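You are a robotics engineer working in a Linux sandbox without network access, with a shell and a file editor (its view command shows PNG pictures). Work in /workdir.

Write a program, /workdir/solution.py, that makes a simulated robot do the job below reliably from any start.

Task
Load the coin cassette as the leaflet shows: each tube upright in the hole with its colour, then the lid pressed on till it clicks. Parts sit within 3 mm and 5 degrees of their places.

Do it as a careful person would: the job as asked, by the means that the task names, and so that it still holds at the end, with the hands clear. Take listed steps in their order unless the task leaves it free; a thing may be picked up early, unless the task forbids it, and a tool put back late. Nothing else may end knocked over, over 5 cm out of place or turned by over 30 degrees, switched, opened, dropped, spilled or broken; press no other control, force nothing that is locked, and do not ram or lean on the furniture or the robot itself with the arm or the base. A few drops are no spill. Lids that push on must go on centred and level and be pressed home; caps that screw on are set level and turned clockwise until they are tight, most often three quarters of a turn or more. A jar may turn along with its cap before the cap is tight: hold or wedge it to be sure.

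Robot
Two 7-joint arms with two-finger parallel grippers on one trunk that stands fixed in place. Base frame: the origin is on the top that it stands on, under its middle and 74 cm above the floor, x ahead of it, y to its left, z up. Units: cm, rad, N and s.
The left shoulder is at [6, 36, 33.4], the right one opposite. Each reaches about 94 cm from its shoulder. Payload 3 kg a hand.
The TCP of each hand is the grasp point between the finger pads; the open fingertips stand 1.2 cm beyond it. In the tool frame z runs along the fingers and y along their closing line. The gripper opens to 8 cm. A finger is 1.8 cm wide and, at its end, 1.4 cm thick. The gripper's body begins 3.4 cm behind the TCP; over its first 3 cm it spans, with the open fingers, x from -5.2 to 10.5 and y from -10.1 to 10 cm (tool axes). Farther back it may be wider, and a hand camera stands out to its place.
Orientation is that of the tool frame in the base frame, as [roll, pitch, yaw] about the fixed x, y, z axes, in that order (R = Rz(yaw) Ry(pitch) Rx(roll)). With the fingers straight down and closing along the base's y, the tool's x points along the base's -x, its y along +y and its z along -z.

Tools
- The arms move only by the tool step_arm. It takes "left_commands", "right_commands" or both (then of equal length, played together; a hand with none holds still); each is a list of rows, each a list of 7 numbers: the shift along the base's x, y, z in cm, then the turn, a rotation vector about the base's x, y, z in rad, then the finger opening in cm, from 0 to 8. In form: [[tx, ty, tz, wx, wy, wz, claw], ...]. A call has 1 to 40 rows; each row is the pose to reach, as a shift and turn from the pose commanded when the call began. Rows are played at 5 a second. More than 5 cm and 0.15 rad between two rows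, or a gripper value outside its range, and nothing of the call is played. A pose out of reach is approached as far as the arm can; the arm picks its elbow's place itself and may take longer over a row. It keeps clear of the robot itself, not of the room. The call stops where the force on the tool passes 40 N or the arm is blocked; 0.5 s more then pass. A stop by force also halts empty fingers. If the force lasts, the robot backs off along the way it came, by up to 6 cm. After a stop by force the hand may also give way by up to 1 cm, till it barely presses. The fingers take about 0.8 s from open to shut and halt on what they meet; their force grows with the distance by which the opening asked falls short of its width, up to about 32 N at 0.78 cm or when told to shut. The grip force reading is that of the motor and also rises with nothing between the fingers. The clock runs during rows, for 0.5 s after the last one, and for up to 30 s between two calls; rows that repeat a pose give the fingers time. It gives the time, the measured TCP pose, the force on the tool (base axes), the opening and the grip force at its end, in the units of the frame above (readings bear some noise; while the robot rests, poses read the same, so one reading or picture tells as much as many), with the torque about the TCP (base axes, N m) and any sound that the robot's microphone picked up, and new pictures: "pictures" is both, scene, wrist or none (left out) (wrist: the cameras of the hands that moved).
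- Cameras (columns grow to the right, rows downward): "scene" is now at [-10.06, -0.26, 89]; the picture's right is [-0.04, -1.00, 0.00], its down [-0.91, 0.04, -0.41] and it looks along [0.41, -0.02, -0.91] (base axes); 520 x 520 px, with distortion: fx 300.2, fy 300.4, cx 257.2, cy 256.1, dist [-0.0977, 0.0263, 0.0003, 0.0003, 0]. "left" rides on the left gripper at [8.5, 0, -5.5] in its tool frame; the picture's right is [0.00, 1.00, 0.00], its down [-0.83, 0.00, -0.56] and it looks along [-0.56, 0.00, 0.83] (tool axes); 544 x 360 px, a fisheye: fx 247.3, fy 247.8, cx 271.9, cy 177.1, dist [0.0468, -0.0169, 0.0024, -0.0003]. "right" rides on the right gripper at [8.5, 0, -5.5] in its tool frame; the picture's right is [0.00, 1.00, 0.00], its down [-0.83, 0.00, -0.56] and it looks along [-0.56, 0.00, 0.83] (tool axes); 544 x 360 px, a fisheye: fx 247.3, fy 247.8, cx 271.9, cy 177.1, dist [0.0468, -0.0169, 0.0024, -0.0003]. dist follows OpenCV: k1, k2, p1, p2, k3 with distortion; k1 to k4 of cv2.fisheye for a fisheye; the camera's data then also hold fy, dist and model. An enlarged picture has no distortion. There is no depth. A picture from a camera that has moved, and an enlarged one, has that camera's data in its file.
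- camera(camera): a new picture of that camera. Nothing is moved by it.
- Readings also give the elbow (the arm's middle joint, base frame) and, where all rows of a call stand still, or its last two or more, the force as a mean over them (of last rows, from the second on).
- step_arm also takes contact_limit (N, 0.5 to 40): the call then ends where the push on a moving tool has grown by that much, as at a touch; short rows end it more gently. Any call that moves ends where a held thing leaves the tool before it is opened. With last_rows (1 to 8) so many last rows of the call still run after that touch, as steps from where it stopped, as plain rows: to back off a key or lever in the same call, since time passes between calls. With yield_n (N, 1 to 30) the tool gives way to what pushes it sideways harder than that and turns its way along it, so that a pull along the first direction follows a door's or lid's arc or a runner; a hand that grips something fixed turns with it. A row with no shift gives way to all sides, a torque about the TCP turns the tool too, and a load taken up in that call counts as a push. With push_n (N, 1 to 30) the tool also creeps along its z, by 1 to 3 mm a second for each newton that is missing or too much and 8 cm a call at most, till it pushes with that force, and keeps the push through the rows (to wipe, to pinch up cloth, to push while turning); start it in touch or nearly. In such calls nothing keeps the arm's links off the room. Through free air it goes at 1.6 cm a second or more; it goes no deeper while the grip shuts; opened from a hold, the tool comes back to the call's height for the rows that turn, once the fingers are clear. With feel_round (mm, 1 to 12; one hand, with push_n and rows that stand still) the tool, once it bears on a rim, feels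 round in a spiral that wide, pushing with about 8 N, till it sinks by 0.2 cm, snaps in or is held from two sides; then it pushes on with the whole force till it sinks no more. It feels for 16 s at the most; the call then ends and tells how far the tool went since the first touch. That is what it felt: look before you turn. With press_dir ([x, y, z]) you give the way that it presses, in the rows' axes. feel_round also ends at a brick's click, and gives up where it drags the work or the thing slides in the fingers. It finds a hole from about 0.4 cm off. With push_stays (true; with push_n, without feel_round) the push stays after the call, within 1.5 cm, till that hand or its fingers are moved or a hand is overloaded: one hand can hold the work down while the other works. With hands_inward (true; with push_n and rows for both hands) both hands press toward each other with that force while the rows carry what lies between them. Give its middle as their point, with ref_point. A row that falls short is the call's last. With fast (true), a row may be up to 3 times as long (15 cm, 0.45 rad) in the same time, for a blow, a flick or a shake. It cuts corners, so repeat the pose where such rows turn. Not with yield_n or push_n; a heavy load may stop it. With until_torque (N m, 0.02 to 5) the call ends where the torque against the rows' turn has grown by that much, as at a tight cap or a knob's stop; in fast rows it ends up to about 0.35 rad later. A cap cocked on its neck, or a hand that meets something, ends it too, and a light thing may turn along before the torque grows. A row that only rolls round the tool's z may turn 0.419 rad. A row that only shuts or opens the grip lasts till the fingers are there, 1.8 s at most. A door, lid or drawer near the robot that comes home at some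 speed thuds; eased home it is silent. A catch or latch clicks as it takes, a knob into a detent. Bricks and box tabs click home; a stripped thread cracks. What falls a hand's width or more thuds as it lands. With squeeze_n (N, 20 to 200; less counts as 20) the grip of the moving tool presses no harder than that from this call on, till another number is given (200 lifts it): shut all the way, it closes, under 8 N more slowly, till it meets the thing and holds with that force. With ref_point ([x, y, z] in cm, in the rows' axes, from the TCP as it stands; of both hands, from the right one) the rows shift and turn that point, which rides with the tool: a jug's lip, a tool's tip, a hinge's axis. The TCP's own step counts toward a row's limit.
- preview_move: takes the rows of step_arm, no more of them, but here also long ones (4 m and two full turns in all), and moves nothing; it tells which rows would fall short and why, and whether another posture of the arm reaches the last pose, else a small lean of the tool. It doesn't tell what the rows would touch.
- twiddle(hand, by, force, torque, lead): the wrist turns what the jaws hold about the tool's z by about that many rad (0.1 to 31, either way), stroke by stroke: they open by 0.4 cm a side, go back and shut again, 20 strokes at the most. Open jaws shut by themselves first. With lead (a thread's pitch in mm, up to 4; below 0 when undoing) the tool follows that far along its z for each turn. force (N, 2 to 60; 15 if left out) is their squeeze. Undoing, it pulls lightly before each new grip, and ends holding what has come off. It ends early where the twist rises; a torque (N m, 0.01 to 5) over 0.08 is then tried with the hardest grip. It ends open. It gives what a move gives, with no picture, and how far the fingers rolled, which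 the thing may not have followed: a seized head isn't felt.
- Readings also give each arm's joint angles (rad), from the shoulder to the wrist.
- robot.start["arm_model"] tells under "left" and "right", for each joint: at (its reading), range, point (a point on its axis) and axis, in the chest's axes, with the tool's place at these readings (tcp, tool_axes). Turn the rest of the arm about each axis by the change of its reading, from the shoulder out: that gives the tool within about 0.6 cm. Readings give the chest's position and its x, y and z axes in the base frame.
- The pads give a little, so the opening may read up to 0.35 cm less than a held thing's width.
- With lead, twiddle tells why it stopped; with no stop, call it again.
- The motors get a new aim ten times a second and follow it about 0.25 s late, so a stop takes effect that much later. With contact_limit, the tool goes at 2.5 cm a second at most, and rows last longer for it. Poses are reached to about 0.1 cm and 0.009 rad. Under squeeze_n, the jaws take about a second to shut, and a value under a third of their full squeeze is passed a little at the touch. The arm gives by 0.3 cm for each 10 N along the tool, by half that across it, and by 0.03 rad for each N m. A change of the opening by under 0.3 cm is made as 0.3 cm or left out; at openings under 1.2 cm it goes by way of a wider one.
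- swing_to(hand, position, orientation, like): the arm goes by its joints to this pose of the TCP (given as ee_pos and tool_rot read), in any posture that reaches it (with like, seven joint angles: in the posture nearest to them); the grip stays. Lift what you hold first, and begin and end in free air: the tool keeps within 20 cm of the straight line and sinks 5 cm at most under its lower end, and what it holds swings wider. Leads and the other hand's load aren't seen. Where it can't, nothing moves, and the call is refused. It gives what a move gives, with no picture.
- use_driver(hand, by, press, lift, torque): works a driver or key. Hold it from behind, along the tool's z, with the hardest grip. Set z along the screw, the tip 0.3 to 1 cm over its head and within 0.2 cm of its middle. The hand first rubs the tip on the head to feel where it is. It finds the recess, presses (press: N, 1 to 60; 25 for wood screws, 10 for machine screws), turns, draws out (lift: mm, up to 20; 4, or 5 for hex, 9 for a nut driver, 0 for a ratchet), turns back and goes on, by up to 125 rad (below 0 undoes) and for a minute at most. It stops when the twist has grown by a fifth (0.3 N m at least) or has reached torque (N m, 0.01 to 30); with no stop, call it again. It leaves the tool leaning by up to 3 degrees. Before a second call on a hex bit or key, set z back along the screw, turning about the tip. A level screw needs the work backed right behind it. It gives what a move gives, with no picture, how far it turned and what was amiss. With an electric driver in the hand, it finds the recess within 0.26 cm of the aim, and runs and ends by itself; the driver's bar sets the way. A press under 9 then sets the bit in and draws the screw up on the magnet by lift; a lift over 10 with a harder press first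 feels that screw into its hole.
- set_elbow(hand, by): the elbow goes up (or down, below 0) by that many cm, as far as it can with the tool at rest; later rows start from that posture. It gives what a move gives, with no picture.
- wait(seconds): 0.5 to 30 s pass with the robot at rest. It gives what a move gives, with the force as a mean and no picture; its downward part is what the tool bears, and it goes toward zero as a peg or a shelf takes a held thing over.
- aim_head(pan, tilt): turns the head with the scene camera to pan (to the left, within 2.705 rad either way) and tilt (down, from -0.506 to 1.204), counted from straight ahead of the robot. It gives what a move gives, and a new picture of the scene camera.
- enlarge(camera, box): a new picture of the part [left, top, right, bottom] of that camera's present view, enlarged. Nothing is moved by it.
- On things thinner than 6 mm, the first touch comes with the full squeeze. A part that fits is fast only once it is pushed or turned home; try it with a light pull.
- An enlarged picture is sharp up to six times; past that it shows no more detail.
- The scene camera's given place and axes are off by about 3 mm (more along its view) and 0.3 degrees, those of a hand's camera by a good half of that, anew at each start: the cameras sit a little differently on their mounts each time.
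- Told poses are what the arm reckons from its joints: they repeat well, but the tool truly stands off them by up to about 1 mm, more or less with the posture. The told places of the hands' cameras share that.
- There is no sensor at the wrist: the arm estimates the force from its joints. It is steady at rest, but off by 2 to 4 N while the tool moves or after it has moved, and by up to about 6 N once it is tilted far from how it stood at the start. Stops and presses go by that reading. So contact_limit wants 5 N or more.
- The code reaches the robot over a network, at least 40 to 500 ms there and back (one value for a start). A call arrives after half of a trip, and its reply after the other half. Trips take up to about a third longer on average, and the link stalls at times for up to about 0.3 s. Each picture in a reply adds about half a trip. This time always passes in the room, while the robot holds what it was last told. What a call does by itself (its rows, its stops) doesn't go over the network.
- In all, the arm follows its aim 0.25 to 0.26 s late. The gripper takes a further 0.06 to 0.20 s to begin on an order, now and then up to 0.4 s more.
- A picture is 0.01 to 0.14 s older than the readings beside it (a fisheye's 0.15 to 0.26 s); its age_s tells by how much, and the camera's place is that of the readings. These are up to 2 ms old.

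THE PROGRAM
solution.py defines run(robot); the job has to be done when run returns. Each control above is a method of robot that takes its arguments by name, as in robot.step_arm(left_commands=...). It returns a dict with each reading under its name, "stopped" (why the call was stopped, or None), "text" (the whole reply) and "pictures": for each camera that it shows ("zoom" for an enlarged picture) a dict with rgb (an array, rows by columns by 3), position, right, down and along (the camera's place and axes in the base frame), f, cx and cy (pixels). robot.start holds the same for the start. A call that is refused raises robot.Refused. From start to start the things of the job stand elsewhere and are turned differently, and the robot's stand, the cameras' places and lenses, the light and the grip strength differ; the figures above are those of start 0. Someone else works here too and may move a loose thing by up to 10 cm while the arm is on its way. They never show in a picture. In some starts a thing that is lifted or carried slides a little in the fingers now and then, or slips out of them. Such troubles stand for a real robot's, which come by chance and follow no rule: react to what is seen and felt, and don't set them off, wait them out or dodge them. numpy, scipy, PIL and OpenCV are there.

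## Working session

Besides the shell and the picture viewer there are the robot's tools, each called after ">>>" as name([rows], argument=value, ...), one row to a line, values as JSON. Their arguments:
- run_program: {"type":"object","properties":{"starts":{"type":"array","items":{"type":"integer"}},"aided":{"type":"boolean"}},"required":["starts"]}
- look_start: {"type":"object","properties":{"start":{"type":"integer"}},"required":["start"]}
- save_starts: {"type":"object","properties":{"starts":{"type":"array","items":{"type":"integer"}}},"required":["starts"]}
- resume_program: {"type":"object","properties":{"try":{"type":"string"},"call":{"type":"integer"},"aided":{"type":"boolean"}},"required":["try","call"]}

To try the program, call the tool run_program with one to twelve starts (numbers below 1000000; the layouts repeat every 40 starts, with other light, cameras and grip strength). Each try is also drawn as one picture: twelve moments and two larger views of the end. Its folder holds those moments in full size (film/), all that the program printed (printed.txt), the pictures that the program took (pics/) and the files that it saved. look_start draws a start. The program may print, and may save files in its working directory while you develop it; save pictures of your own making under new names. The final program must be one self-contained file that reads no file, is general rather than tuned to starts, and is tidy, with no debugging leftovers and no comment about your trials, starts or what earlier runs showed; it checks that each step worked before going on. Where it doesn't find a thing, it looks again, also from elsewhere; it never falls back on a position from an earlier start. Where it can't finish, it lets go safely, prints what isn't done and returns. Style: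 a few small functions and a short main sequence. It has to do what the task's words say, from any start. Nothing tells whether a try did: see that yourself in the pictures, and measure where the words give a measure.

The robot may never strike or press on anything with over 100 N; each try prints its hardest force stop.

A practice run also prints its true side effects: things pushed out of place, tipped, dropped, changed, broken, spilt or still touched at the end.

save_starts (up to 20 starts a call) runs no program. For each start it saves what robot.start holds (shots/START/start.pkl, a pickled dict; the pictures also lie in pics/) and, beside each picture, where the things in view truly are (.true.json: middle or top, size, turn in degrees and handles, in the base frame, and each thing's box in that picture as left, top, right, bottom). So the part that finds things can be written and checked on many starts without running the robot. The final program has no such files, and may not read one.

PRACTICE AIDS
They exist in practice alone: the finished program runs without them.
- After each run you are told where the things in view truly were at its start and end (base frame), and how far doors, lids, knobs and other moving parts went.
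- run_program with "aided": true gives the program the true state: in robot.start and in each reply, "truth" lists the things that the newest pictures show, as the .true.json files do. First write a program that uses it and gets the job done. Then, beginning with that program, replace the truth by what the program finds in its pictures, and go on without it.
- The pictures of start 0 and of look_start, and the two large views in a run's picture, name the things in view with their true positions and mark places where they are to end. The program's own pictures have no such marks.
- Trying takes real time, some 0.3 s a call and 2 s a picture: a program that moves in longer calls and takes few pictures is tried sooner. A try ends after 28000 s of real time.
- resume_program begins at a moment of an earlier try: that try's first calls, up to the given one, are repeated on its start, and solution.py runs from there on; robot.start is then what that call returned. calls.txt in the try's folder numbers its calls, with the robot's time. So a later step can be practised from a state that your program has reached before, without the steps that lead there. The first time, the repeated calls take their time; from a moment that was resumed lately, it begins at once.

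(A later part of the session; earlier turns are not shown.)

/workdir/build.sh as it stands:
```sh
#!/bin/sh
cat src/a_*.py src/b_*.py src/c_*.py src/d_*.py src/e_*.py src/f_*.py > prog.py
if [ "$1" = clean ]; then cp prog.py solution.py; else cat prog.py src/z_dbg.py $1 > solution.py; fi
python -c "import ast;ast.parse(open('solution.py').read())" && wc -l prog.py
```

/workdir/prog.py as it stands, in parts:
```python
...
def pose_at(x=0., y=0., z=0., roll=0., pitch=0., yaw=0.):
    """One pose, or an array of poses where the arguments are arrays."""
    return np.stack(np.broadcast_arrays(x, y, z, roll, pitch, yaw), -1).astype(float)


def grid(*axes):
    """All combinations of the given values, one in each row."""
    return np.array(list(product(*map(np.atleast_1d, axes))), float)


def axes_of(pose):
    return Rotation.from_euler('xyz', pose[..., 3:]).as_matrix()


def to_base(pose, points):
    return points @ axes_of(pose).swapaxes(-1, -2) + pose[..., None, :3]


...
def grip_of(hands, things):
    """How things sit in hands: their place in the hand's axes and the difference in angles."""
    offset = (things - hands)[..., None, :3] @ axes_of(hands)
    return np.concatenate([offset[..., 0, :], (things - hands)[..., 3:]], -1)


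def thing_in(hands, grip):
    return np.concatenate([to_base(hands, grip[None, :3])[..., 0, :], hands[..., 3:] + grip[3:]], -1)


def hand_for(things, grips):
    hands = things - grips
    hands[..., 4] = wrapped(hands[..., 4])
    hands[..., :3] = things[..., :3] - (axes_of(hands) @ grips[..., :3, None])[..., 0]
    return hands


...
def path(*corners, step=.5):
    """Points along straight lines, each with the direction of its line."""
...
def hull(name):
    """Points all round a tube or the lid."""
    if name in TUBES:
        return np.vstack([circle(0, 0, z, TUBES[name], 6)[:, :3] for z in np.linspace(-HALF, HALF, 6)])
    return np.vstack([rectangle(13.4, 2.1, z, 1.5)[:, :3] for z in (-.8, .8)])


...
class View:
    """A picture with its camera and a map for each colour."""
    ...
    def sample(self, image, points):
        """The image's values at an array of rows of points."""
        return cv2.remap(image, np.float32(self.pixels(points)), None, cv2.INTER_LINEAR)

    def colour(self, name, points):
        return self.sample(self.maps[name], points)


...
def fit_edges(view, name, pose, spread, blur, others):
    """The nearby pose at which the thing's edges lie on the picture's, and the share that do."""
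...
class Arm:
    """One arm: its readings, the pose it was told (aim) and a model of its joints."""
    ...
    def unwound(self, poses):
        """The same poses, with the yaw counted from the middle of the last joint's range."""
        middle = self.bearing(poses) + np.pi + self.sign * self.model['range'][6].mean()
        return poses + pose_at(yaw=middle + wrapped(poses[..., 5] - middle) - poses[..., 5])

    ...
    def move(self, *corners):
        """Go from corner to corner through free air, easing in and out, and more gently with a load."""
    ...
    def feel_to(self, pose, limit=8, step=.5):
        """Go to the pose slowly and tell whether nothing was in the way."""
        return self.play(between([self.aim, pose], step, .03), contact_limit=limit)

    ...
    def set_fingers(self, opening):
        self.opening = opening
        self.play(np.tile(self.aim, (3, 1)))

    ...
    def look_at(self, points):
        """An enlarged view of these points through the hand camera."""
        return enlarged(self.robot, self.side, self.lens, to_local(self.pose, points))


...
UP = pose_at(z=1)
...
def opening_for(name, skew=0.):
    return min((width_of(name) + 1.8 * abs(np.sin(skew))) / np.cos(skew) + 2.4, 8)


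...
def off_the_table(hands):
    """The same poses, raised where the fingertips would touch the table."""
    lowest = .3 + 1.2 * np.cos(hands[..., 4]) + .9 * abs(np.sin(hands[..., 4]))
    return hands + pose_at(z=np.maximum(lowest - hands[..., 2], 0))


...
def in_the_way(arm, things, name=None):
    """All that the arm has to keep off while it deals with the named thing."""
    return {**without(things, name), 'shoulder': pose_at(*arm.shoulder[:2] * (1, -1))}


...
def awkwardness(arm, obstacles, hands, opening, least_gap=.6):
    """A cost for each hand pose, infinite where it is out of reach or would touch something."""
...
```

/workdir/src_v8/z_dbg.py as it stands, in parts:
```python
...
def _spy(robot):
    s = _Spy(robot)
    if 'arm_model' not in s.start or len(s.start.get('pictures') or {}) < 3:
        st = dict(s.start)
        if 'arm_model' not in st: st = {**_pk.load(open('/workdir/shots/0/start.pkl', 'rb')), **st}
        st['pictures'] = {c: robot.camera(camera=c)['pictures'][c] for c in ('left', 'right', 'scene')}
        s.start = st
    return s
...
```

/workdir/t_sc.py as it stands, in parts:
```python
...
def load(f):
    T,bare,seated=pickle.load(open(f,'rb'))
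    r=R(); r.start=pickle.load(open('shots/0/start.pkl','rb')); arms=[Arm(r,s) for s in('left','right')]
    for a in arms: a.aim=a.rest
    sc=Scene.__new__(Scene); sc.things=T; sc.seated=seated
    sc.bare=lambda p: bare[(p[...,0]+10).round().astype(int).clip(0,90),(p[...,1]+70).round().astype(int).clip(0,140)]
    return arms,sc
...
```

```bash
cd /workdir && cat src/b_see.py
```

```text
# ---------------------------------------------------------------- seeing

TABLE = grid(np.arange(-4, 76, 1.25), np.arange(-65, 66, 1.25))


class View:
    """A picture with its camera and a map for each colour."""

    def __init__(self, picture):
        self.picture = picture
        self.eye = np.array(picture['position'], float)
        self.axes = np.array([picture[k] for k in ('right', 'down', 'along')], float)
        rgb = cv2.GaussianBlur(picture['rgb'].astype(np.float32), (0, 0), .7) + 1
        hue, saturation, value = cv2.split(cv2.cvtColor(rgb, cv2.COLOR_RGB2HSV))
        mat = (abs(hue - 108) < 35) & (abs(saturation - .24) < .12) & (value > 30)
        rgb *= (.8, 1, .77) / np.median(rgb[mat], 0) if mat.mean() > .02 else 1 / np.median(rgb)
        self.tint = np.log(rgb) - np.log(rgb).mean(2, keepdims=True)
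        hsv = cv2.cvtColor(rgb, cv2.COLOR_RGB2HSV)
        hsv[..., 0] = (hsv[..., 0] + 30) % 360 - 30
        self.maps = {name: cv2.GaussianBlur(
            np.float32(cv2.inRange(hsv, np.float32(c[::2]), np.float32(c[1::2])) > 0), (0, 0), 1)
            for name, c in COLOURS.items()}

    def within(self, pose):
        """The same view, in the axes of this pose."""
        view = copy(self)
        view.eye, view.axes = to_local(pose, self.eye), self.axes @ axes_of(pose)
        return view

    def ignoring(self, parts):
        """The same view without these colours, each within the outline of its points."""
        view = copy(self)
        view.maps = dict(self.maps)
        for name, points in parts.items():
            view.maps[name] = cv2.fillConvexPoly(self.maps[name].copy(), cv2.convexHull(np.int32(self.pixels(points))), 0)
        return view

    def pixels(self, points):
        p = self.picture
        x, y, z = np.moveaxis(np.float32((points - self.eye) @ self.axes.T), -1, 0)
        k1, k2 = np.float32(p['dist'][:2]) if p.get('model') in ('fisheye', 'radial') else (0, 0)
        off = np.hypot(x, y) + 1e-6
        r = np.arctan2(off, z) if p.get('model') == 'fisheye' else off / np.maximum(z, 1)
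        scale = r * (1 + r * r * (k1 + k2 * r * r)) / off
        return np.stack([p['f'] * scale * x + p['cx'], p.get('fy', p['f']) * scale * y + p['cy']], -1)

    def sample(self, image, points):
        """The image's values at an array of rows of points."""
        return cv2.remap(image, np.float32(self.pixels(points)), None, cv2.INTER_LINEAR)

    def colour(self, name, points):
        return self.sample(self.maps[name], points)


def bare(views, points):
    """Whether some view shows the bare mat under each of these rows of points."""
    return np.max([view.colour('mat', points[..., :2] @ np.eye(2, 3)) for view in views], 0) > .6


def likeness(views, name, poses):
    """How much the pictures look like the thing at each pose: up to about 1 for each view."""
    score, axes = np.zeros(len(poses)), axes_of(poses)
    for view in views:
        if name in TUBES:
            side = unit(np.cross(view.eye - poses[:, :3], axes[..., 2]))
            axes = np.stack([side, np.cross(axes[..., 2], side), axes[..., 2]], -1)
        for colour, weight, points in LOOKS[name]:
            found = view.colour(colour, points.reshape(-1, 3) @ axes.swapaxes(1, 2) + poses[:, None, :3])
            score += weight * found.reshape(len(poses), len(points), -1).max(2).mean(1)
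    return score


def climb(score, guess, spread, rounds=10):
    """Cross-entropy search for the best pose near the guess. Gives it and its score."""
    rng, pose, steps = np.random.default_rng(0), guess, np.diag(spread)
    for _ in range(rounds):
        trials = pose + rng.normal(size=(250, len(steps))) @ steps
        strain = (((trials - guess) / (spread + 1e-9)) ** 2).sum(1)
        best = trials[np.argsort(score(trials) - .005 * strain)[-25:]]
        pose, steps = best.mean(0), (best - pose) / 5
    return pose, score(pose[None])[0]


def free_likeness(views, name, taken, poses):
    """The likeness, much lowered where the pose is inside one of the things already found."""
    core = grid((-7, 0, 7), (-2.5, 2.5), 0) if name == 'stand' else grid(0, 0, (-4.2, 0, 4.2) if name in TUBES else 0)
    return likeness(views, name, poses) - 5 * (gap(taken, to_base(poses, core)).min(1) < .7)


def search(views, name, taken, height=0., pitch=0., turns=24, play=0.):
    """The best free pose for a thing at this height and pitch, give or take its play, and its score."""
    score = partial(free_likeness, views, name, taken)
    colour, _, points = LOOKS[name][0]
    cells = np.c_[TABLE, np.full(len(TABLE), height + points[..., 2].mean())]
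    hits = sum(view.colour(colour, cells[None])[0] for view in views)
    if name == 'frame':                         # the tubes may hide its own colour
        hits = 1. - bare(views, TABLE[None])[0]
    seeds = TABLE[hits >= min(.3, np.sort(hits)[-4])][:5000] if turns > 1 else TABLE
    poses = pose_at(*seeds.T[..., None], height, 0, pitch, np.arange(turns) * 2 * np.pi / turns).reshape(-1, 6)
    first = np.concatenate([score(part) for part in np.array_split(poses, len(poses) // 4000 + 1)])
    poses, spread = poses[np.argsort(-first)[:2000]], pose_at(.7, .7, yaw=.08 * (turns > 1)) + play
    by_area = np.sort(np.unique(poses[:, [0, 1, 5]] // (10, 10, np.pi), axis=0, return_index=True)[1])
    return best_of(climb(score, poses[k], spread, 8) for k in {0, 1, 2, *by_area[:6]})


def best_of(found):
    return max(found, key=lambda pose_score: pose_score[1])


def fit_edges(view, name, pose, spread, blur, others):
    """The nearby pose at which the thing's edges lie on the picture's, and the share that do."""
    lines = edges(name, to_local(pose, view.eye))
    points = to_base(pose, lines[:, :3])
    pixels = view.pixels(points)
    sight = points[:, None] + (view.eye - points)[:, None] * np.linspace(.015, .9, 80)[:, None]
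    image = cv2.GaussianBlur(np.sqrt(np.float32(view.picture['rgb'])), (0, 0), blur)
    shown = np.minimum(gap(others, sight, .25), gap({name: pose}, sight)).min(1) > -.08
    shown &= (abs(pixels / image.shape[1::-1] - .5) < .48).all(1)
    if shown.sum() < 30:
        return pose, 0
    along = unit(view.pixels(to_base(pose, lines[:, :3] + .05 * lines[:, 3:])) - pixels)[shown]
    slopes = [cv2.Sobel(image, -1, *order) for order in ((1, 0), (0, 1))]
    steepest = cv2.dilate(np.sqrt((slopes[0] ** 2 + slopes[1] ** 2).sum(2)), np.ones((int(6 * blur),) * 2))
    slopes = [slope / (cv2.GaussianBlur(steepest, (0, 0), blur)[..., None] + .6 / blur) for slope in slopes]

    def score(poses):
        right, down = (view.sample(slope, to_base(poses, lines[shown, :3])) for slope in slopes)
        return np.linalg.norm(right * along[:, 1:] - down * along[:, :1], axis=2).mean(1)

    return climb(score, pose, spread, 16)


def around(pose):
    """The pose and some close by, as guesses."""
    return pose + pose_at(*grid((0, -.4, .4), (0, -.4, .4)).T)


def measure(view, name, guesses, doubt, slack, others):
    """A thing's pose in a close picture: by colour within doubt, then by edges, also within slack."""
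    rough, score = climb(partial(likeness, [view], name), guesses[0], doubt)
    fits = []
    for pose in (rough, *guesses):
        for spread, blur in ((doubt / 2, 4), (doubt / 4 + slack, 2), (doubt / 8 + slack / 2, 1.3)):
            pose, quality = fit_edges(view, name, pose, spread, blur, others)
        fits.append((pose, quality))
    pose, quality = best_of(fits)
    if quality < (.6 if name in TUBES and score < .3 else .38 if name in SEATS else .45):
        raise Retry(f'{name}: not where it was expected')
    return pose


def enlarged(robot, camera, lens, points):
    """A view, enlarged to hold these points of the lens's view."""
    size = np.array(lens.picture['rgb'].shape[1::-1])
    pixels = lens.pixels(points).clip(0, size)
    half = np.clip(np.ptp(pixels, axis=0).max() / 2 + 12, 45, size.min() / 2)
    middle = np.clip((pixels.min(0) + pixels.max(0)) / 2, half, size - half)
    return View(robot.enlarge(camera=camera, box=np.r_[middle - half, middle + half].tolist())['pictures']['zoom'])
```

>>> resume_program(try="054_start290", call=381)

```text
start 290: the program ran to its end; ended at 958 s after 3 calls; force stops 0; side effects: cassette lid is still touched; picture: runs/058_start290/film.png
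truly, at the start (base frame, cm): cassette frame middle [24.9, -6.5, 6.4], turned -92.0 degrees; two euro tube middle [36.4, -11.8, 5.3], turned -3.0 degrees; one euro tube middle [27.3, 16.9, 5.3], turned -165.0 degrees; fifty cent tube middle [5.2, -14.6, 5.3], turned 72.0 degrees; twenty cent tube middle [36.3, 18.2, 6.0], turned -55.0 degrees; ten cent tube middle [30.9, -28.7, 6.0], turned -108.0 degrees; five cent tube middle [35.7, 23.0, 6.0], turned -66.0 degrees; cassette lid middle [14.8, -4.1, 0.8], turned -94.0 degrees; leaflet middle [51.9, -11.8, 13.3], turned -92.0 degrees; tube stand middle [35.7, 23.0, 1.4], turned -83.0 degrees
truly, at the end (base frame, cm): cassette frame middle [24.9, -6.5, 6.4], turned -92.0 degrees; two euro tube middle [25.7, 3.0, 6.5], turned 84.0 degrees; one euro tube middle [25.5, -0.9, 6.5], turned 49.0 degrees; fifty cent tube middle [25.4, -4.6, 6.5], turned 43.0 degrees; twenty cent tube middle [25.2, -8.5, 6.5], turned -69.0 degrees; ten cent tube middle [25.1, -12.3, 6.5], turned -17.0 degrees; five cent tube middle [24.9, -16.1, 6.5], turned -81.0 degrees; cassette lid middle [50.4, 27.0, 0.8], turned 121.0 degrees; tube stand middle [35.7, 23.0, 1.4], turned -83.0 degrees; leaflet middle [51.9, -11.8, 13.3], turned -92.0 degrees
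[47.27, 32.18, 1.5] [3.14, 0.003, 2.098] [-0.489, 0.464, 0.408, 2.559, -0.867, 0.23, -0.309] [25.99, 42.91, 58.29] t: 955.7
left_ee_pos: [47.27, 32.18, 1.5]
left_tool_rot: [3.14, 0.003, 2.098]
left_force: [-0.4, 0.1, -0.6]
left_mean force: [-0.35, 0.29, -0.52]
left_torque: [-0.02, -0.29, 0.0]
left_width: 4.17
left_grip_force: 30.5
left_joint angles: [-0.489, 0.464, 0.408, 2.559, -0.867, 0.23, -0.309]
left_elbow: [25.99, 42.91, 58.29]
right_ee_pos: [29.94, -66.06, 41.92]
right_tool_rot: [3.138, 0.157, -1.576]
right_force: [0.5, 1.2, 0.0]
right_mean force: [0.46, 1.19, -0.04]
right_torque: [-0.19, 0.29, 0.08]
right_width: 7.96
right_grip_force: 0.1
right_joint angles: [-0.62, -0.489, -0.269, 2.299, -0.024, 1
```

```bash
cd /workdir && grep -h 'fit lid \[-\?0\.[0-9]*, -\?0\.[0-9]*, -' runs/0[2-5]*/log.txt | sed 's/.*-> //' | awk '{print}' | python -c "
import sys,re,numpy as np
R=[]
for l in sys.stdin:
    p=eval(l.split(' q ')[0]); q=eval(l.split(' q ')[1].split(' col')[0]); c=float(l.split('col')[1]) if 'col' in l else 0
    R.append(p+[max(q) if isinstance(q,list) else q,c])
R=np.array(R); np.set_printoptions(precision=2,suppress=True,linewidth=200)
print(len(R)); print(R[np.argsort(R[:,6])][:22]); print(np.percentile(R,[2,10,50,90,98],axis=0))
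"; cat slides.py
```

```text
147
[[ 0.32 -0.23 -2.5   0.   -0.03 -0.    0.34  0.22]
 [ 0.08  0.21 -1.49 -0.    0.01 -0.    0.41  0.53]
 [ 0.2  -0.1  -1.73  0.   -0.02  0.    0.41  0.29]
 [-0.03  0.04 -0.75  0.    0.    0.    0.48  0.41]
 [ 0.04 -0.07 -0.93 -0.   -0.03 -0.    0.52  0.34]
 [-0.01 -0.04 -0.28  0.    0.01  0.01  0.55  0.41]
 [-0.21 -0.01 -0.86  0.   -0.04 -0.    0.55  0.54]
 [-0.12 -0.08 -0.23  0.    0.    0.    0.57  0.42]
 [-0.01 -0.02 -0.63 -0.    0.01  0.    0.58  0.2 ]
 [-0.02  0.11 -1.13  0.    0.01 -0.    0.58  0.38]
 [ 0.02 -0.07 -1.19 -0.    0.    0.    0.58  0.42]
 [-0.15 -0.05 -0.91  0.   -0.02 -0.    0.58  0.5 ]
 [-0.05  0.02 -0.62  0.   -0.01 -0.    0.58  0.4 ]
 [ 0.06 -0.05 -0.85  0.    0.01  0.    0.59  0.36]
 [ 0.09  0.01 -1.06 -0.    0.    0.    0.59  0.44]
 [-0.01  0.06 -0.74 -0.    0.01  0.    0.6   0.29]
 [-0.1   0.17 -1.02 -0.   -0.01 -0.    0.6   0.28]
 [-0.03  0.21 -1.05  0.   -0.   -0.    0.61  0.28]
 [-0.02  0.08 -1.03 -0.    0.01 -0.    0.61  0.33]
 [-0.02  0.03 -1.17 -0.    0.   -0.    0.62  0.38]
 [-0.01  0.03 -1.28  0.    0.    0.    0.62  0.26]
 [ 0.02 -0.06 -0.89 -0.   -0.01  0.    0.62  0.42]]
[[-0.15 -0.17 -1.61 -0.   -0.02 -0.01  0.47  0.11]
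 [-0.09 -0.07 -1.19 -0.   -0.01 -0.    0.6   0.22]
 [-0.02  0.04 -0.79  0.    0.   -0.    0.71  0.4 ]
 [ 0.05  0.18 -0.51  0.    0.01  0.    0.75  0.49]
 [ 0.09  0.28 -0.37  0.    0.03  0.01  0.78  0.54]]
import re,sys,numpy as np
for d in sys.argv[1:]:
    out=[]
    for l in open(d+'/log.txt'):
        m=re.search(r'fit (\w+) (\[.*?\]) -> (\[.*?\])',l)
        if m and m[1]!='frame':
            a,b=np.array(eval(m[2])),np.array(eval(m[3]))
            if a[2]<=0 and abs(a[1])<.5: out.append(f'{m[1][0]}{np.degrees(a[4]):.0f}:{b[0]-a[0]:.1f},{b[2]-a[2]:.1f},{np.degrees(b[4]-a[4]):.0f}')
        if 'left the too' in l: out.append('OUT')
    print(d[5:],' '.join(out))
```

```bash
cd /workdir && ls -d runs/0[2-5]*/log.txt | wc -l; grep -h RETRY runs/02[6-9]*/log.txt runs/0[3-5]*/log.txt | sed 's/.*RETRY //; s/stopped in row [0-9]* ([a-z]* hand)//' | cut -c1-60 | sort | uniq -c | sort -rn | head -40; grep 'did not get it\|in the way of the fingers\|was moved' runs/02[6-9]*/log.txt runs/0[3-5]*/log.txt | cut -c1-120
```

```text
121
     86 : the held thing left the tool; the commanded pose is now th
     23 red: no way to reach it
     20 green: no way to reach it
     14 red: not to be seen
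      7 lid: something is in the way of the fingers
      6 yellow: no way to reach it
      6 purple: no way to reach it
      5 the left hand fell short
      5 lid: no way to reach it
      3 green: something is in the way of the fingers
      3 frame: not where it was expected
      2 purple: it does not go into its place
      1 yellow: the fingers did not get it
      1 the right hand fell short
      1 purple: not where it was expected
      1 purple: no way to carry it
      1 lid: the fingers missed it
      1 lid: the fingers did not get it
      1 lid: not where it was expected
      1 green: no way to take it on
      1 : the force on the tool passed its limit at 41 N (the readin
runs/028_start60/log.txt:[317 657s] RETRY lid: something is in the way of the fingers
runs/029_start63/log.txt:[677 1455s] RETRY lid: something is in the way of the fingers
runs/031_start97/log.txt:[370 806s] RETRY lid: something is in the way of the fingers
runs/032_start47/log.txt:[223 569s] RETRY green: something is in the way of the fingers
runs/038_start139/log.txt:[422 1117s] RETRY lid: something is in the way of the fingers
runs/039_start126/log.txt:[292 921s] RETRY lid: something is in the way of the fingers
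runs/040_start124/log.txt:[68 211s] RETRY yellow: the fingers did not get it
runs/040_start144/log.txt:[276 1300s] RETRY green: something is in the way of the fingers
runs/040_start144/log.txt:[318 1454s] RETRY green: something is in the way of the fingers
runs/042_start132/log.txt:[348 857s] RETRY lid: something is in the way of the fingers
runs/043_start165/log.txt:[699 1721s] RETRY lid: the fingers did not get it
runs/043_start170/log.txt:[272 755s] RETRY lid: something is in the way of the fingers
```

```bash
cd /workdir; for s in 250 299 248; do grep 'PLAN lid\|fit lid' runs/054_start$s/log.txt | cut -c1-220 | tail -3; done
```

```text
[330 903s] PLAN lid left there [30.   66.   42.   -0.    0.15  1.57] [44.79 36.09 18.    0.    0.    2.09] [44.79 36.09 14.    0.    0.    2.09] grip [ 0.   0.  -0.7  0.   0.   0. ] top 19 SEAT 
[333 911s]   fit lid [44.786, 36.086, 0.8, 0.0, 0.0, 2.086] -> [45.239, 35.598, 0.594, 0.0, 0.0, 2.096] q [0.88, 0.88, 0.88, 0.88, 0.88, 0.88, 0.88, 0.88, 0.88, 0.88] col 0.83
[344 950s]   fit lid [0.0, 0.0, -0.7, 0.0, 0.0, 0.0] -> [-0.011, 0.069, -0.841, 0.0, -0.002, -0.002] q [0.7, 0.7, 0.7, 0.7, 0.4, 0.31] col 0.22
[403 1085s] PLAN lid left there [30.   66.   42.    0.    0.15  1.57] [38.57 39.75 18.    0.    0.    2.09] [38.57 39.75 14.    0.    0.    2.09] grip [ 0.   0.  -0.7  0.   0.   0. ] top 19 SEAT 
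[406 1093s]   fit lid [38.571, 39.751, 0.8, 0.0, 0.0, 2.089] -> [38.796, 39.1, 0.544, 0.0, 0.0, 2.091] q [0.86, 0.86, 0.86, 0.86, 0.86, 0.86, 0.86, 0.86, 0.86, 0.86] col 0.83
[417 1132s]   fit lid [0.0, 0.0, -0.7, 0.0, 0.0, 0.0] -> [-0.082, 0.154, -0.93, -0.001, -0.002, 0.001] q [0.68, 0.76, 0.76, 0.76, 0.44, 0.34] col 0.26
[392 1132s] PLAN lid right there [ 30.   -66.    42.    -0.     0.15   4.71] [35.71 26.72 18.    0.    0.    3.67] [35.71 26.72 14.    0.    0.    3.67] grip [ 0.   0.  -0.7  0.   0.   0. ] top 19 SEAT 
[396 1142s]   fit lid [35.706, 26.72, 0.8, 0.0, 0.0, 3.669] -> [36.095, 26.699, 0.704, 0.0, 0.0, 3.66] q [0.84, 0.84, 0.84, 0.84, 0.84, 0.84, 0.84, 0.84, 0.84, 0.84] col 0.72
[406 1180s]   fit lid [0.0, 0.0, -0.7, 0.0, 0.0, 0.0] -> [-0.029, 0.214, -0.791, -0.0, -0.002, -0.001] q [0.73, 0.73, 0.73, 0.44, 0.35, 0.37] col 0.27
```

```bash
cd /workdir && ls runs/054_start248/scene_3* && cat > /tmp/x.py <<'E'

def run(robot):
    import glob
    robot = _spy(robot); arm = Arm(robot, 'right'); arm.opening = opening_for('lid')
    things = _pk.load(open(sorted(glob.glob('/workdir/runs/054_start248/scene_3*'))[-1], 'rb'))[0]
    lid = pose_at(36.095, 26.699, .8, 0, 0, 3.66); out = []
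    for pitch in (0, -15, -30, -45, 15, 30, 45):
        for x in (0, -4, 4, -8, 8) + ((-2, 2, 6, -6, 10, -10) if pitch == 0 else ()):
            g = pose_at(pitch=np.radians(pitch)); g[:3] = -axes_of(g) @ (x, 0, .65)
            h = off_the_table(hand_for(lid, g)); g = grip_of(h, lid); h = arm.unwound(h)
            if awkwardness(arm, in_the_way(arm, things, 'lid'), h[None], 6.6)[0] == np.inf: continue
            arm.move(arm.aim + 3 * UP, h + 3 * UP); arm.feel_to(h); arm.set_fingers(0)
            v = arm.look_at(to_base(thing_in(arm.pose, g), hull('lid') * (1.2, 1.2, 1.4)))
            out.append((pitch, x, g, arm.pose, v.picture)); arm.set_fingers(6.6)
    _pk.dump(out, open('grips.pkl', 'wb')); print(len(out))
E
./build.sh /tmp/x.py
```

```text
runs/054_start248/scene_319.pkl
runs/054_start248/scene_354.pkl
runs/054_start248/scene_388.pkl
1252 prog.py
```

>>> resume_program(try="054_start248", call=396)

```text
start 248: the program ran to its end; ended at 1142 s after 141 calls; force stops 0; side effects: cassette lid is still touched; picture: runs/059_start248/film.png
truly, at the start (base frame, cm): cassette frame middle [34.9, -8.7, 6.4], turned -105.0 degrees; two euro tube middle [20.7, -30.8, 5.3], turned -123.0 degrees; one euro tube middle [39.4, 15.2, 5.3], turned 61.0 degrees; fifty cent tube middle [28.9, -49.5, 5.3], turned -149.0 degrees; twenty cent tube middle [14.2, -0.1, 6.0], turned -102.0 degrees; ten cent tube middle [41.4, -30.2, 6.0], turned -111.0 degrees; five cent tube middle [17.2, 3.6, 6.0], turned -113.0 degrees; cassette lid middle [7.5, -15.7, 0.8], turned 173.0 degrees; leaflet middle [57.2, -10.0, 13.3], turned -90.0 degrees; tube stand middle [40.4, -34.9, 1.4], turned -102.0 degrees
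truly, at the end (base frame, cm): cassette frame middle [34.9, -8.7, 6.4], turned -105.0 degrees; five cent tube middle [32.9, -18.0, 6.5], turned -97.0 degrees; cassette lid middle [36.0, 26.8, 0.8], turned -150.0 degrees; tube stand middle [17.2, 3.6, 1.4], turned -130.0 degrees; leaflet middle [57.2, -10.0, 13.3], turned -90.0 degrees
23
```

```bash
cd /workdir && python - <<'E'
import pickle,numpy as np
from PIL import Image,ImageDraw
G=pickle.load(open('runs/059_start248/grips.pkl','rb'))
W=Image.new('RGB',(1560,1040))
for i,(p,x,g,h,pic) in enumerate(G):
    im=Image.fromarray(pic['rgb']).resize((260,260)); ImageDraw.Draw(im).text((5,5),f'{p} {x}',fill='yellow'); W.paste(im,(i%6*260,i//6*260))
W.save('/tmp/c.png')
E
```

```text
(no output)
```

View /tmp/c.png

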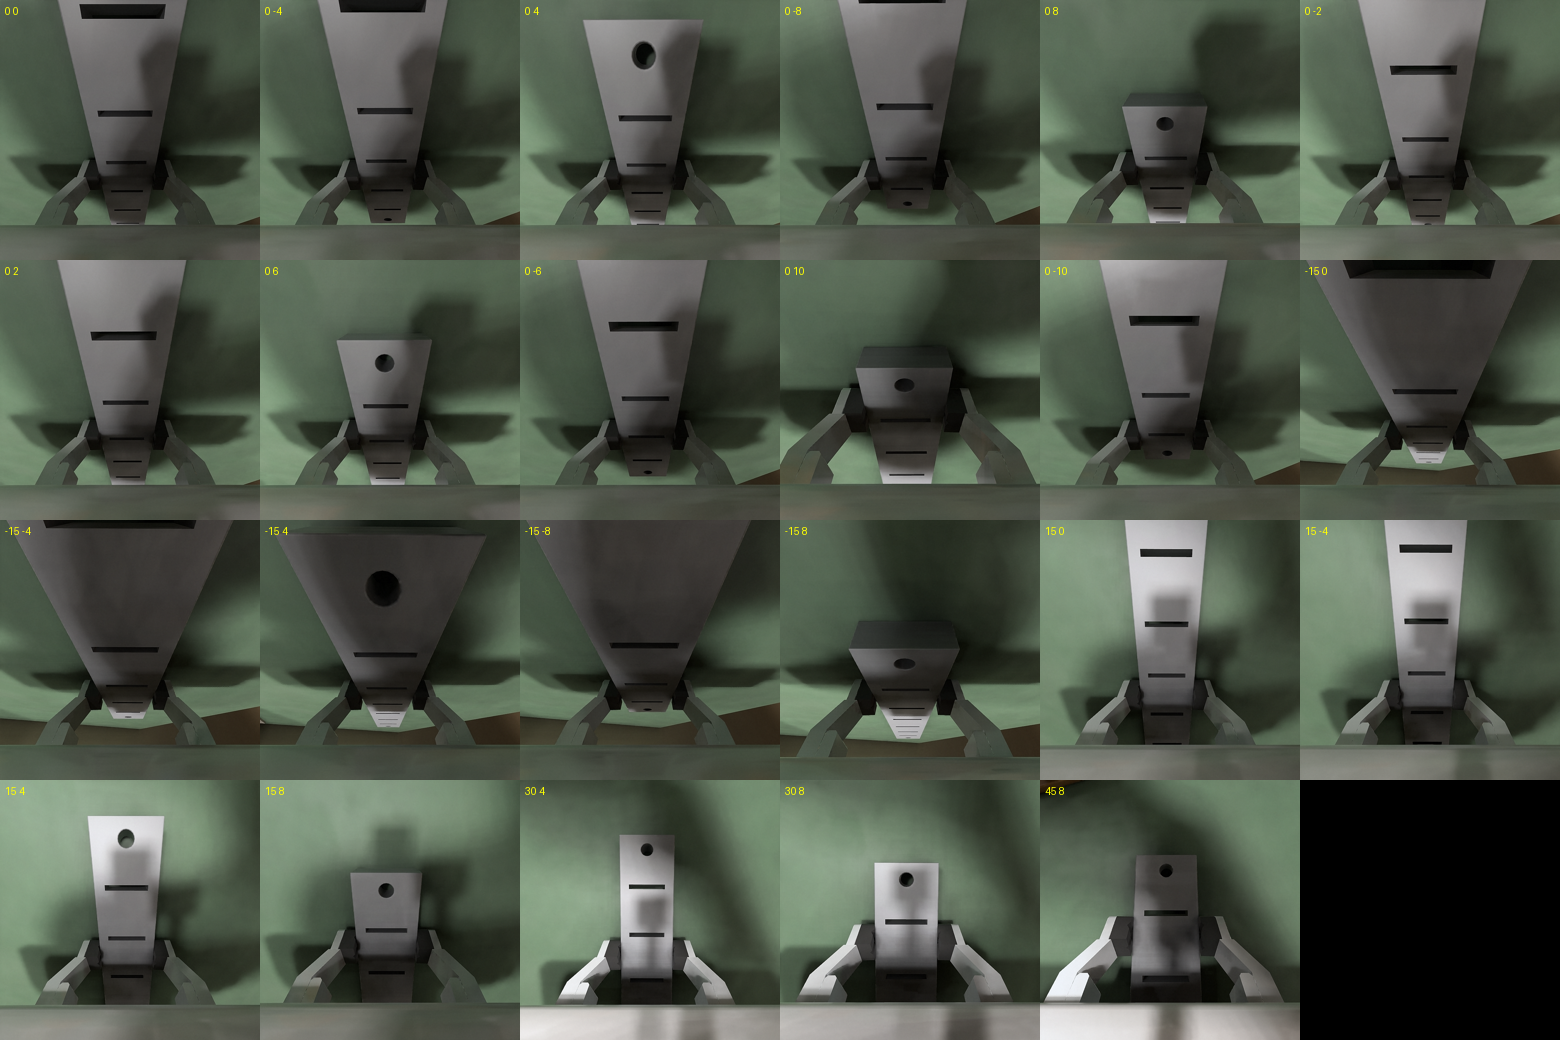

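```bash
cd /workdir && export OMP_NUM_THREADS=1 && cat > /tmp/g.py <<'E'
import sys,time; sys.path.insert(0,'/workdir')
from prog import *
import pickle
np.set_printoptions(precision=2,suppress=True,linewidth=220)
G=pickle.load(open('/workdir/runs/059_start248/grips.pkl','rb'))
S=np.arange(-11,12)*.95
for p,x,g,h,pic in G[int(sys.argv[1])::2]:
    v=View(pic); lid=thing_in(h,g); t=time.time()
    q=np.array([fit_edges(v,'lid',lid+pose_at(*s*axes_of(lid)[:,0]),pose_at(.25,.1,.12,0,.006,.004),3,{'hand':h})[1] for s in S])
    o=np.delete(q,[10,11,12])
    print(p,x,'true %.2f other %.2f'%(q[11],o.max()),(q*100).astype(int),'%.1fs'%(time.time()-t))
E
python /tmp/g.py 0 > /tmp/a.txt & python /tmp/g.py 1 > /tmp/b.txt; wait; cat /tmp/a.txt /tmp/b.txt
```

```text
0 0 true 0.70 other 0.72 [50 29 53 60 57 32 50 63 64 34 49 70 64 36 47 70 67 37 37 72 70 42 42] 2.1s
0 4 true 0.71 other 0.68 [51 34 56 55 52 35 54 60 56 37 48 71 67 39 49 66 56 36 47 67 68 37 42] 2.0s
0 8 true 0.68 other 0.56 [52 41 55 54 47 35 56 55 51 39 51 67 65 39 46 55 47 38 43 55 56 39 40] 1.9s
0 2 true 0.71 other 0.73 [44 36 58 58 46 41 54 61 47 42 47 70 51 41 48 68 52 43 43 73 71 46 47] 2.0s
0 -6 true 0.76 other 0.77 [50 43 42 60 47 44 44 64 50 42 47 76 74 44 45 75 72 50 47 77 58 51 46] 1.9s
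0 -10 true 0.79 other 0.76 [43 44 40 60 60 43 42 67 66 42 42 78 76 46 50 75 72 50 46 66 42 45 42] 1.7s
-15 -4 true 0.66 other 0.68 [42 37 42 54 44 40 46 57 48 45 51 66 64 42 48 67 51 47 40 68 54 47 44] 2.1s
-15 -8 true 0.64 other 0.69 [39 37 36 46 36 34 36 53 52 45 42 63 48 51 38 67 63 53 41 68 67 44 37] 1.9s
15 0 true 0.81 other 0.81 [58 36 39 66 66 43 43 71 71 47 46 80 80 50 46 81 80 49 45 79 79 51 49] 1.7s
15 4 true 0.78 other 0.71 [48 36 59 57 56 41 38 65 64 43 42 78 77 44 43 69 70 47 44 69 70 47 44] 1.7s
30 4 true 0.81 other 0.70 [ 0 44 32 44 51 40 41 66 67 45 46 80 82 46 45 65 69 45 43 67 70 45 43] 1.6s
45 8 true 0.77 other 0.58 [ 0  0  0  0  0  0 40 52 44 37 32 76 76 39 35 56 56 35 37 57 57 36 37] 1.2s
0 -4 true 0.74 other 0.75 [56 33 47 65 52 35 48 69 63 36 50 74 71 40 44 73 71 44 44 75 71 43 49] 2.1s
0 -8 true 0.76 other 0.74 [41 46 42 55 43 43 40 59 59 45 40 76 74 46 45 74 71 49 46 71 70 45 46] 1.9s
0 -2 true 0.69 other 0.76 [47 40 46 59 49 43 47 68 53 42 46 69 65 45 42 73 71 43 43 76 73 47 46] 2.0s
0 6 true 0.71 other 0.63 [40 39 63 61 41 39 60 60 44 43 56 71 59 40 47 61 46 39 47 59 48 39 42] 2.0s
0 10 true 0.66 other 0.57 [57 55 48 51 52 50 56 56 48 42 42 65 46 45 40 50 43 42 38 49 44 41 38] 1.7s
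-15 0 true 0.65 other 0.70 [49 46 50 53 50 47 48 56 53 45 50 64 57 48 48 64 55 48 49 70 53 47 42] 2.4s
-15 4 true 0.59 other 0.58 [54 54 54 54 53 54 51 54 50 52 48 58 53 52 46 55 49 51 48 57 50 52 50] 2.6s
-15 8 true 0.55 other 0.58 [54 55 57 57 57 56 58 57 54 55 48 54 53 53 43 50 44 50 44 50 45 52 42] 2.8s
15 -4 true 0.81 other 0.81 [66 45 44 71 74 50 44 81 80 50 47 81 80 52 43 78 77 50 44 80 78 58 47] 1.9s
15 8 true 0.79 other 0.61 [ 0  0  0 47 42 34 60 56 50 44 32 79 73 42 34 57 48 38 36 55 60 40 36] 1.4s
30 8 true 0.82 other 0.63 [ 0  0  0  0  0 44 33 56 53 45 38 82 82 43 39 60 61 42 39 61 63 42 38] 1.2s
```

```bash
cd /workdir && export OMP_NUM_THREADS=1 && cat > /tmp/g.py <<'E'
import sys,time,glob; sys.path.insert(0,'/workdir')
from prog import *
import pickle
np.set_printoptions(precision=2,suppress=True,linewidth=220)
X=np.arange(-12,12.1,1.5)
P=grid(X,(-1,1),.8)
R=[]
for f in sorted(glob.glob('/workdir/runs/0[2-5]*/fit_*_lid.pkl')):
    try: pic,eye,axes,name,guess,doubt,slack,others,b=pickle.load(open(f,'rb'))
    except Exception: continue
    if guess[2]>0: continue
    v=View(pic); v.eye,v.axes=eye,axes
    pts=to_base(pose_at(z=-.7),P).reshape(len(X),2,3)
    m=v.colour('mat',pts).mean(1); g=(v.sample(v.tint,pts)@(-.5,1,-.5)).mean(1)
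    R.append(np.r_[m,g])
    if m.max()>.1: print(f[14:],m)
R=np.array(R); print(len(R)); print(np.percentile(R[:,len(X):],[50,90,98,100],axis=0))
for p,x,g,h,pic in pickle.load(open('/workdir/runs/059_start248/grips.pkl','rb')):
    v=View(pic); lid=thing_in(h,g); o=[]
    for s in (0,x):
        pts=to_base(lid,P+(s,0,0)).reshape(len(X),2,3); o+=[v.colour('mat',pts).mean(1).max(),(v.sample(v.tint,pts)@(-.5,1,-.5)).mean(1).max()]
    print(p,x,np.array(o))
E
timeout 500 python /tmp/g.py
```

```text
022_start10/fit_620_lid.pkl [0.27 0.   0.   0.   0.   0.   0.   0.   0.   0.   0.   0.   0.   0.   0.   0.   0.  ]
025_start10/fit_161_lid.pkl [0.41 0.   0.   0.   0.   0.   0.   0.   0.   0.   0.   0.   0.   0.   0.   0.   0.  ]
025_start10/fit_213_lid.pkl [0.76 0.   0.   0.   0.   0.   0.   0.   0.   0.   0.   0.   0.   0.   0.   0.   0.  ]
025_start10/fit_265_lid.pkl [0.53 0.   0.   0.   0.   0.   0.   0.   0.   0.   0.   0.   0.   0.   0.   0.   0.  ]
025_start10/fit_365_lid.pkl [0.35 0.   0.   0.   0.   0.   0.   0.   0.   0.   0.   0.   0.   0.   0.   0.   0.  ]
026_start8/fit_865_lid.pkl [0.18 0.04 0.   0.   0.   0.   0.   0.   0.   0.   0.   0.   0.   0.   0.   0.   0.  ]
028_start60/fit_420_lid.pkl [0.   0.13 0.   0.   0.   0.   0.   0.   0.   0.   0.   0.   0.   0.   0.   0.   0.  ]
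029_start62/fit_376_lid.pkl [0.16 0.49 0.05 0.   0.   0.   0.   0.   0.   0.   0.   0.   0.   0.   0.   0.   0.  ]
029_start63/fit_771_lid.pkl [0.15 0.12 0.   0.   0.   0.   0.   0.   0.   0.   0.   0.   0.   0.   0.   0.   0.  ]
029_start67/fit_318_lid.pkl [0.   0.18 0.   0.   0.   0.   0.   0.   0.   0.   0.   0.   0.   0.   0.   0.   0.  ]
029_start69/fit_939_lid.pkl [0.   0.85 0.   0.   0.   0.   0.   0.   0.   0.   0.   0.   0.   0.   0.   0.   0.  ]
038_start109/fit_334_lid.pkl [0.   0.   0.   0.85 0.   0.   0.   0.   0.   0.   0.   0.   0.   0.   0.   0.   0.  ]
054_start290/fit_388_lid.pkl [0.   0.   0.07 0.   0.   0.   0.   0.   0.   0.   0.   0.   0.   0.84 1.   0.   0.  ]
054_start290/fit_398_lid.pkl [0.01 0.04 0.06 0.   0.   0.   0.   0.   0.   0.   0.   0.   0.   0.93 1.   0.   0.  ]
054_start290/fit_444_lid.pkl [0.   0.   0.12 0.   0.   0.   0.   0.   0.   0.   0.   0.   0.   0.   0.   0.   0.  ]
147
[[0.08 0.08 0.04 0.04 0.04 0.04 0.06 0.06 0.06 0.07 0.07 0.06 0.06 0.05 0.05 0.   0.  ]
 [0.11 0.11 0.1  0.07 0.06 0.08 0.1  0.12 0.11 0.12 0.12 0.11 0.15 0.09 0.08 0.   0.  ]
 [0.15 0.13 0.14 0.12 0.12 0.13 0.14 0.18 0.16 0.16 0.16 0.14 0.2  0.13 0.13 0.   0.  ]
 [0.17 0.15 0.14 0.16 0.13 0.16 0.17 0.19 0.25 0.19 0.18 0.15 0.31 0.19 0.21 0.   0.  ]]
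0 0 [0.51 0.14 0.51 0.14]
0 -4 [0.   0.12 0.25 0.14]
0 4 [1.   0.16 0.87 0.15]
0 -8 [0.   0.09 1.   0.29]
0 8 [1.   0.17 1.   0.24]
0 -2 [0.03 0.12 0.55 0.15]
0 2 [0.63 0.15 0.36 0.14]
0 6 [1.   0.17 1.   0.23]
0 -6 [0.   0.12 1.   0.27]
0 10 [1.   0.24 1.   0.32]
0 -10 [0.   0.09 1.   0.29]
-15 0 [0.01 0.15 0.01 0.15]
-15 -4 [0.   0.13 1.   0.28]
-15 4 [0.02 0.15 0.   0.14]
-15 -8 [0.   0.15 1.   0.28]
-15 8 [0.09 0.13 1.   0.31]
15 0 [0.48 0.16 0.48 0.16]
15 -4 [0.02 0.14 0.11 0.16]
15 4 [0.   0.11 1.   0.22]
15 8 [0.5  0.15 1.   0.23]
30 4 [0.   0.11 0.5  0.28]
30 8 [0.   0.1  1.   0.25]
45 8 [0.  0.1 1.  0.3]
```

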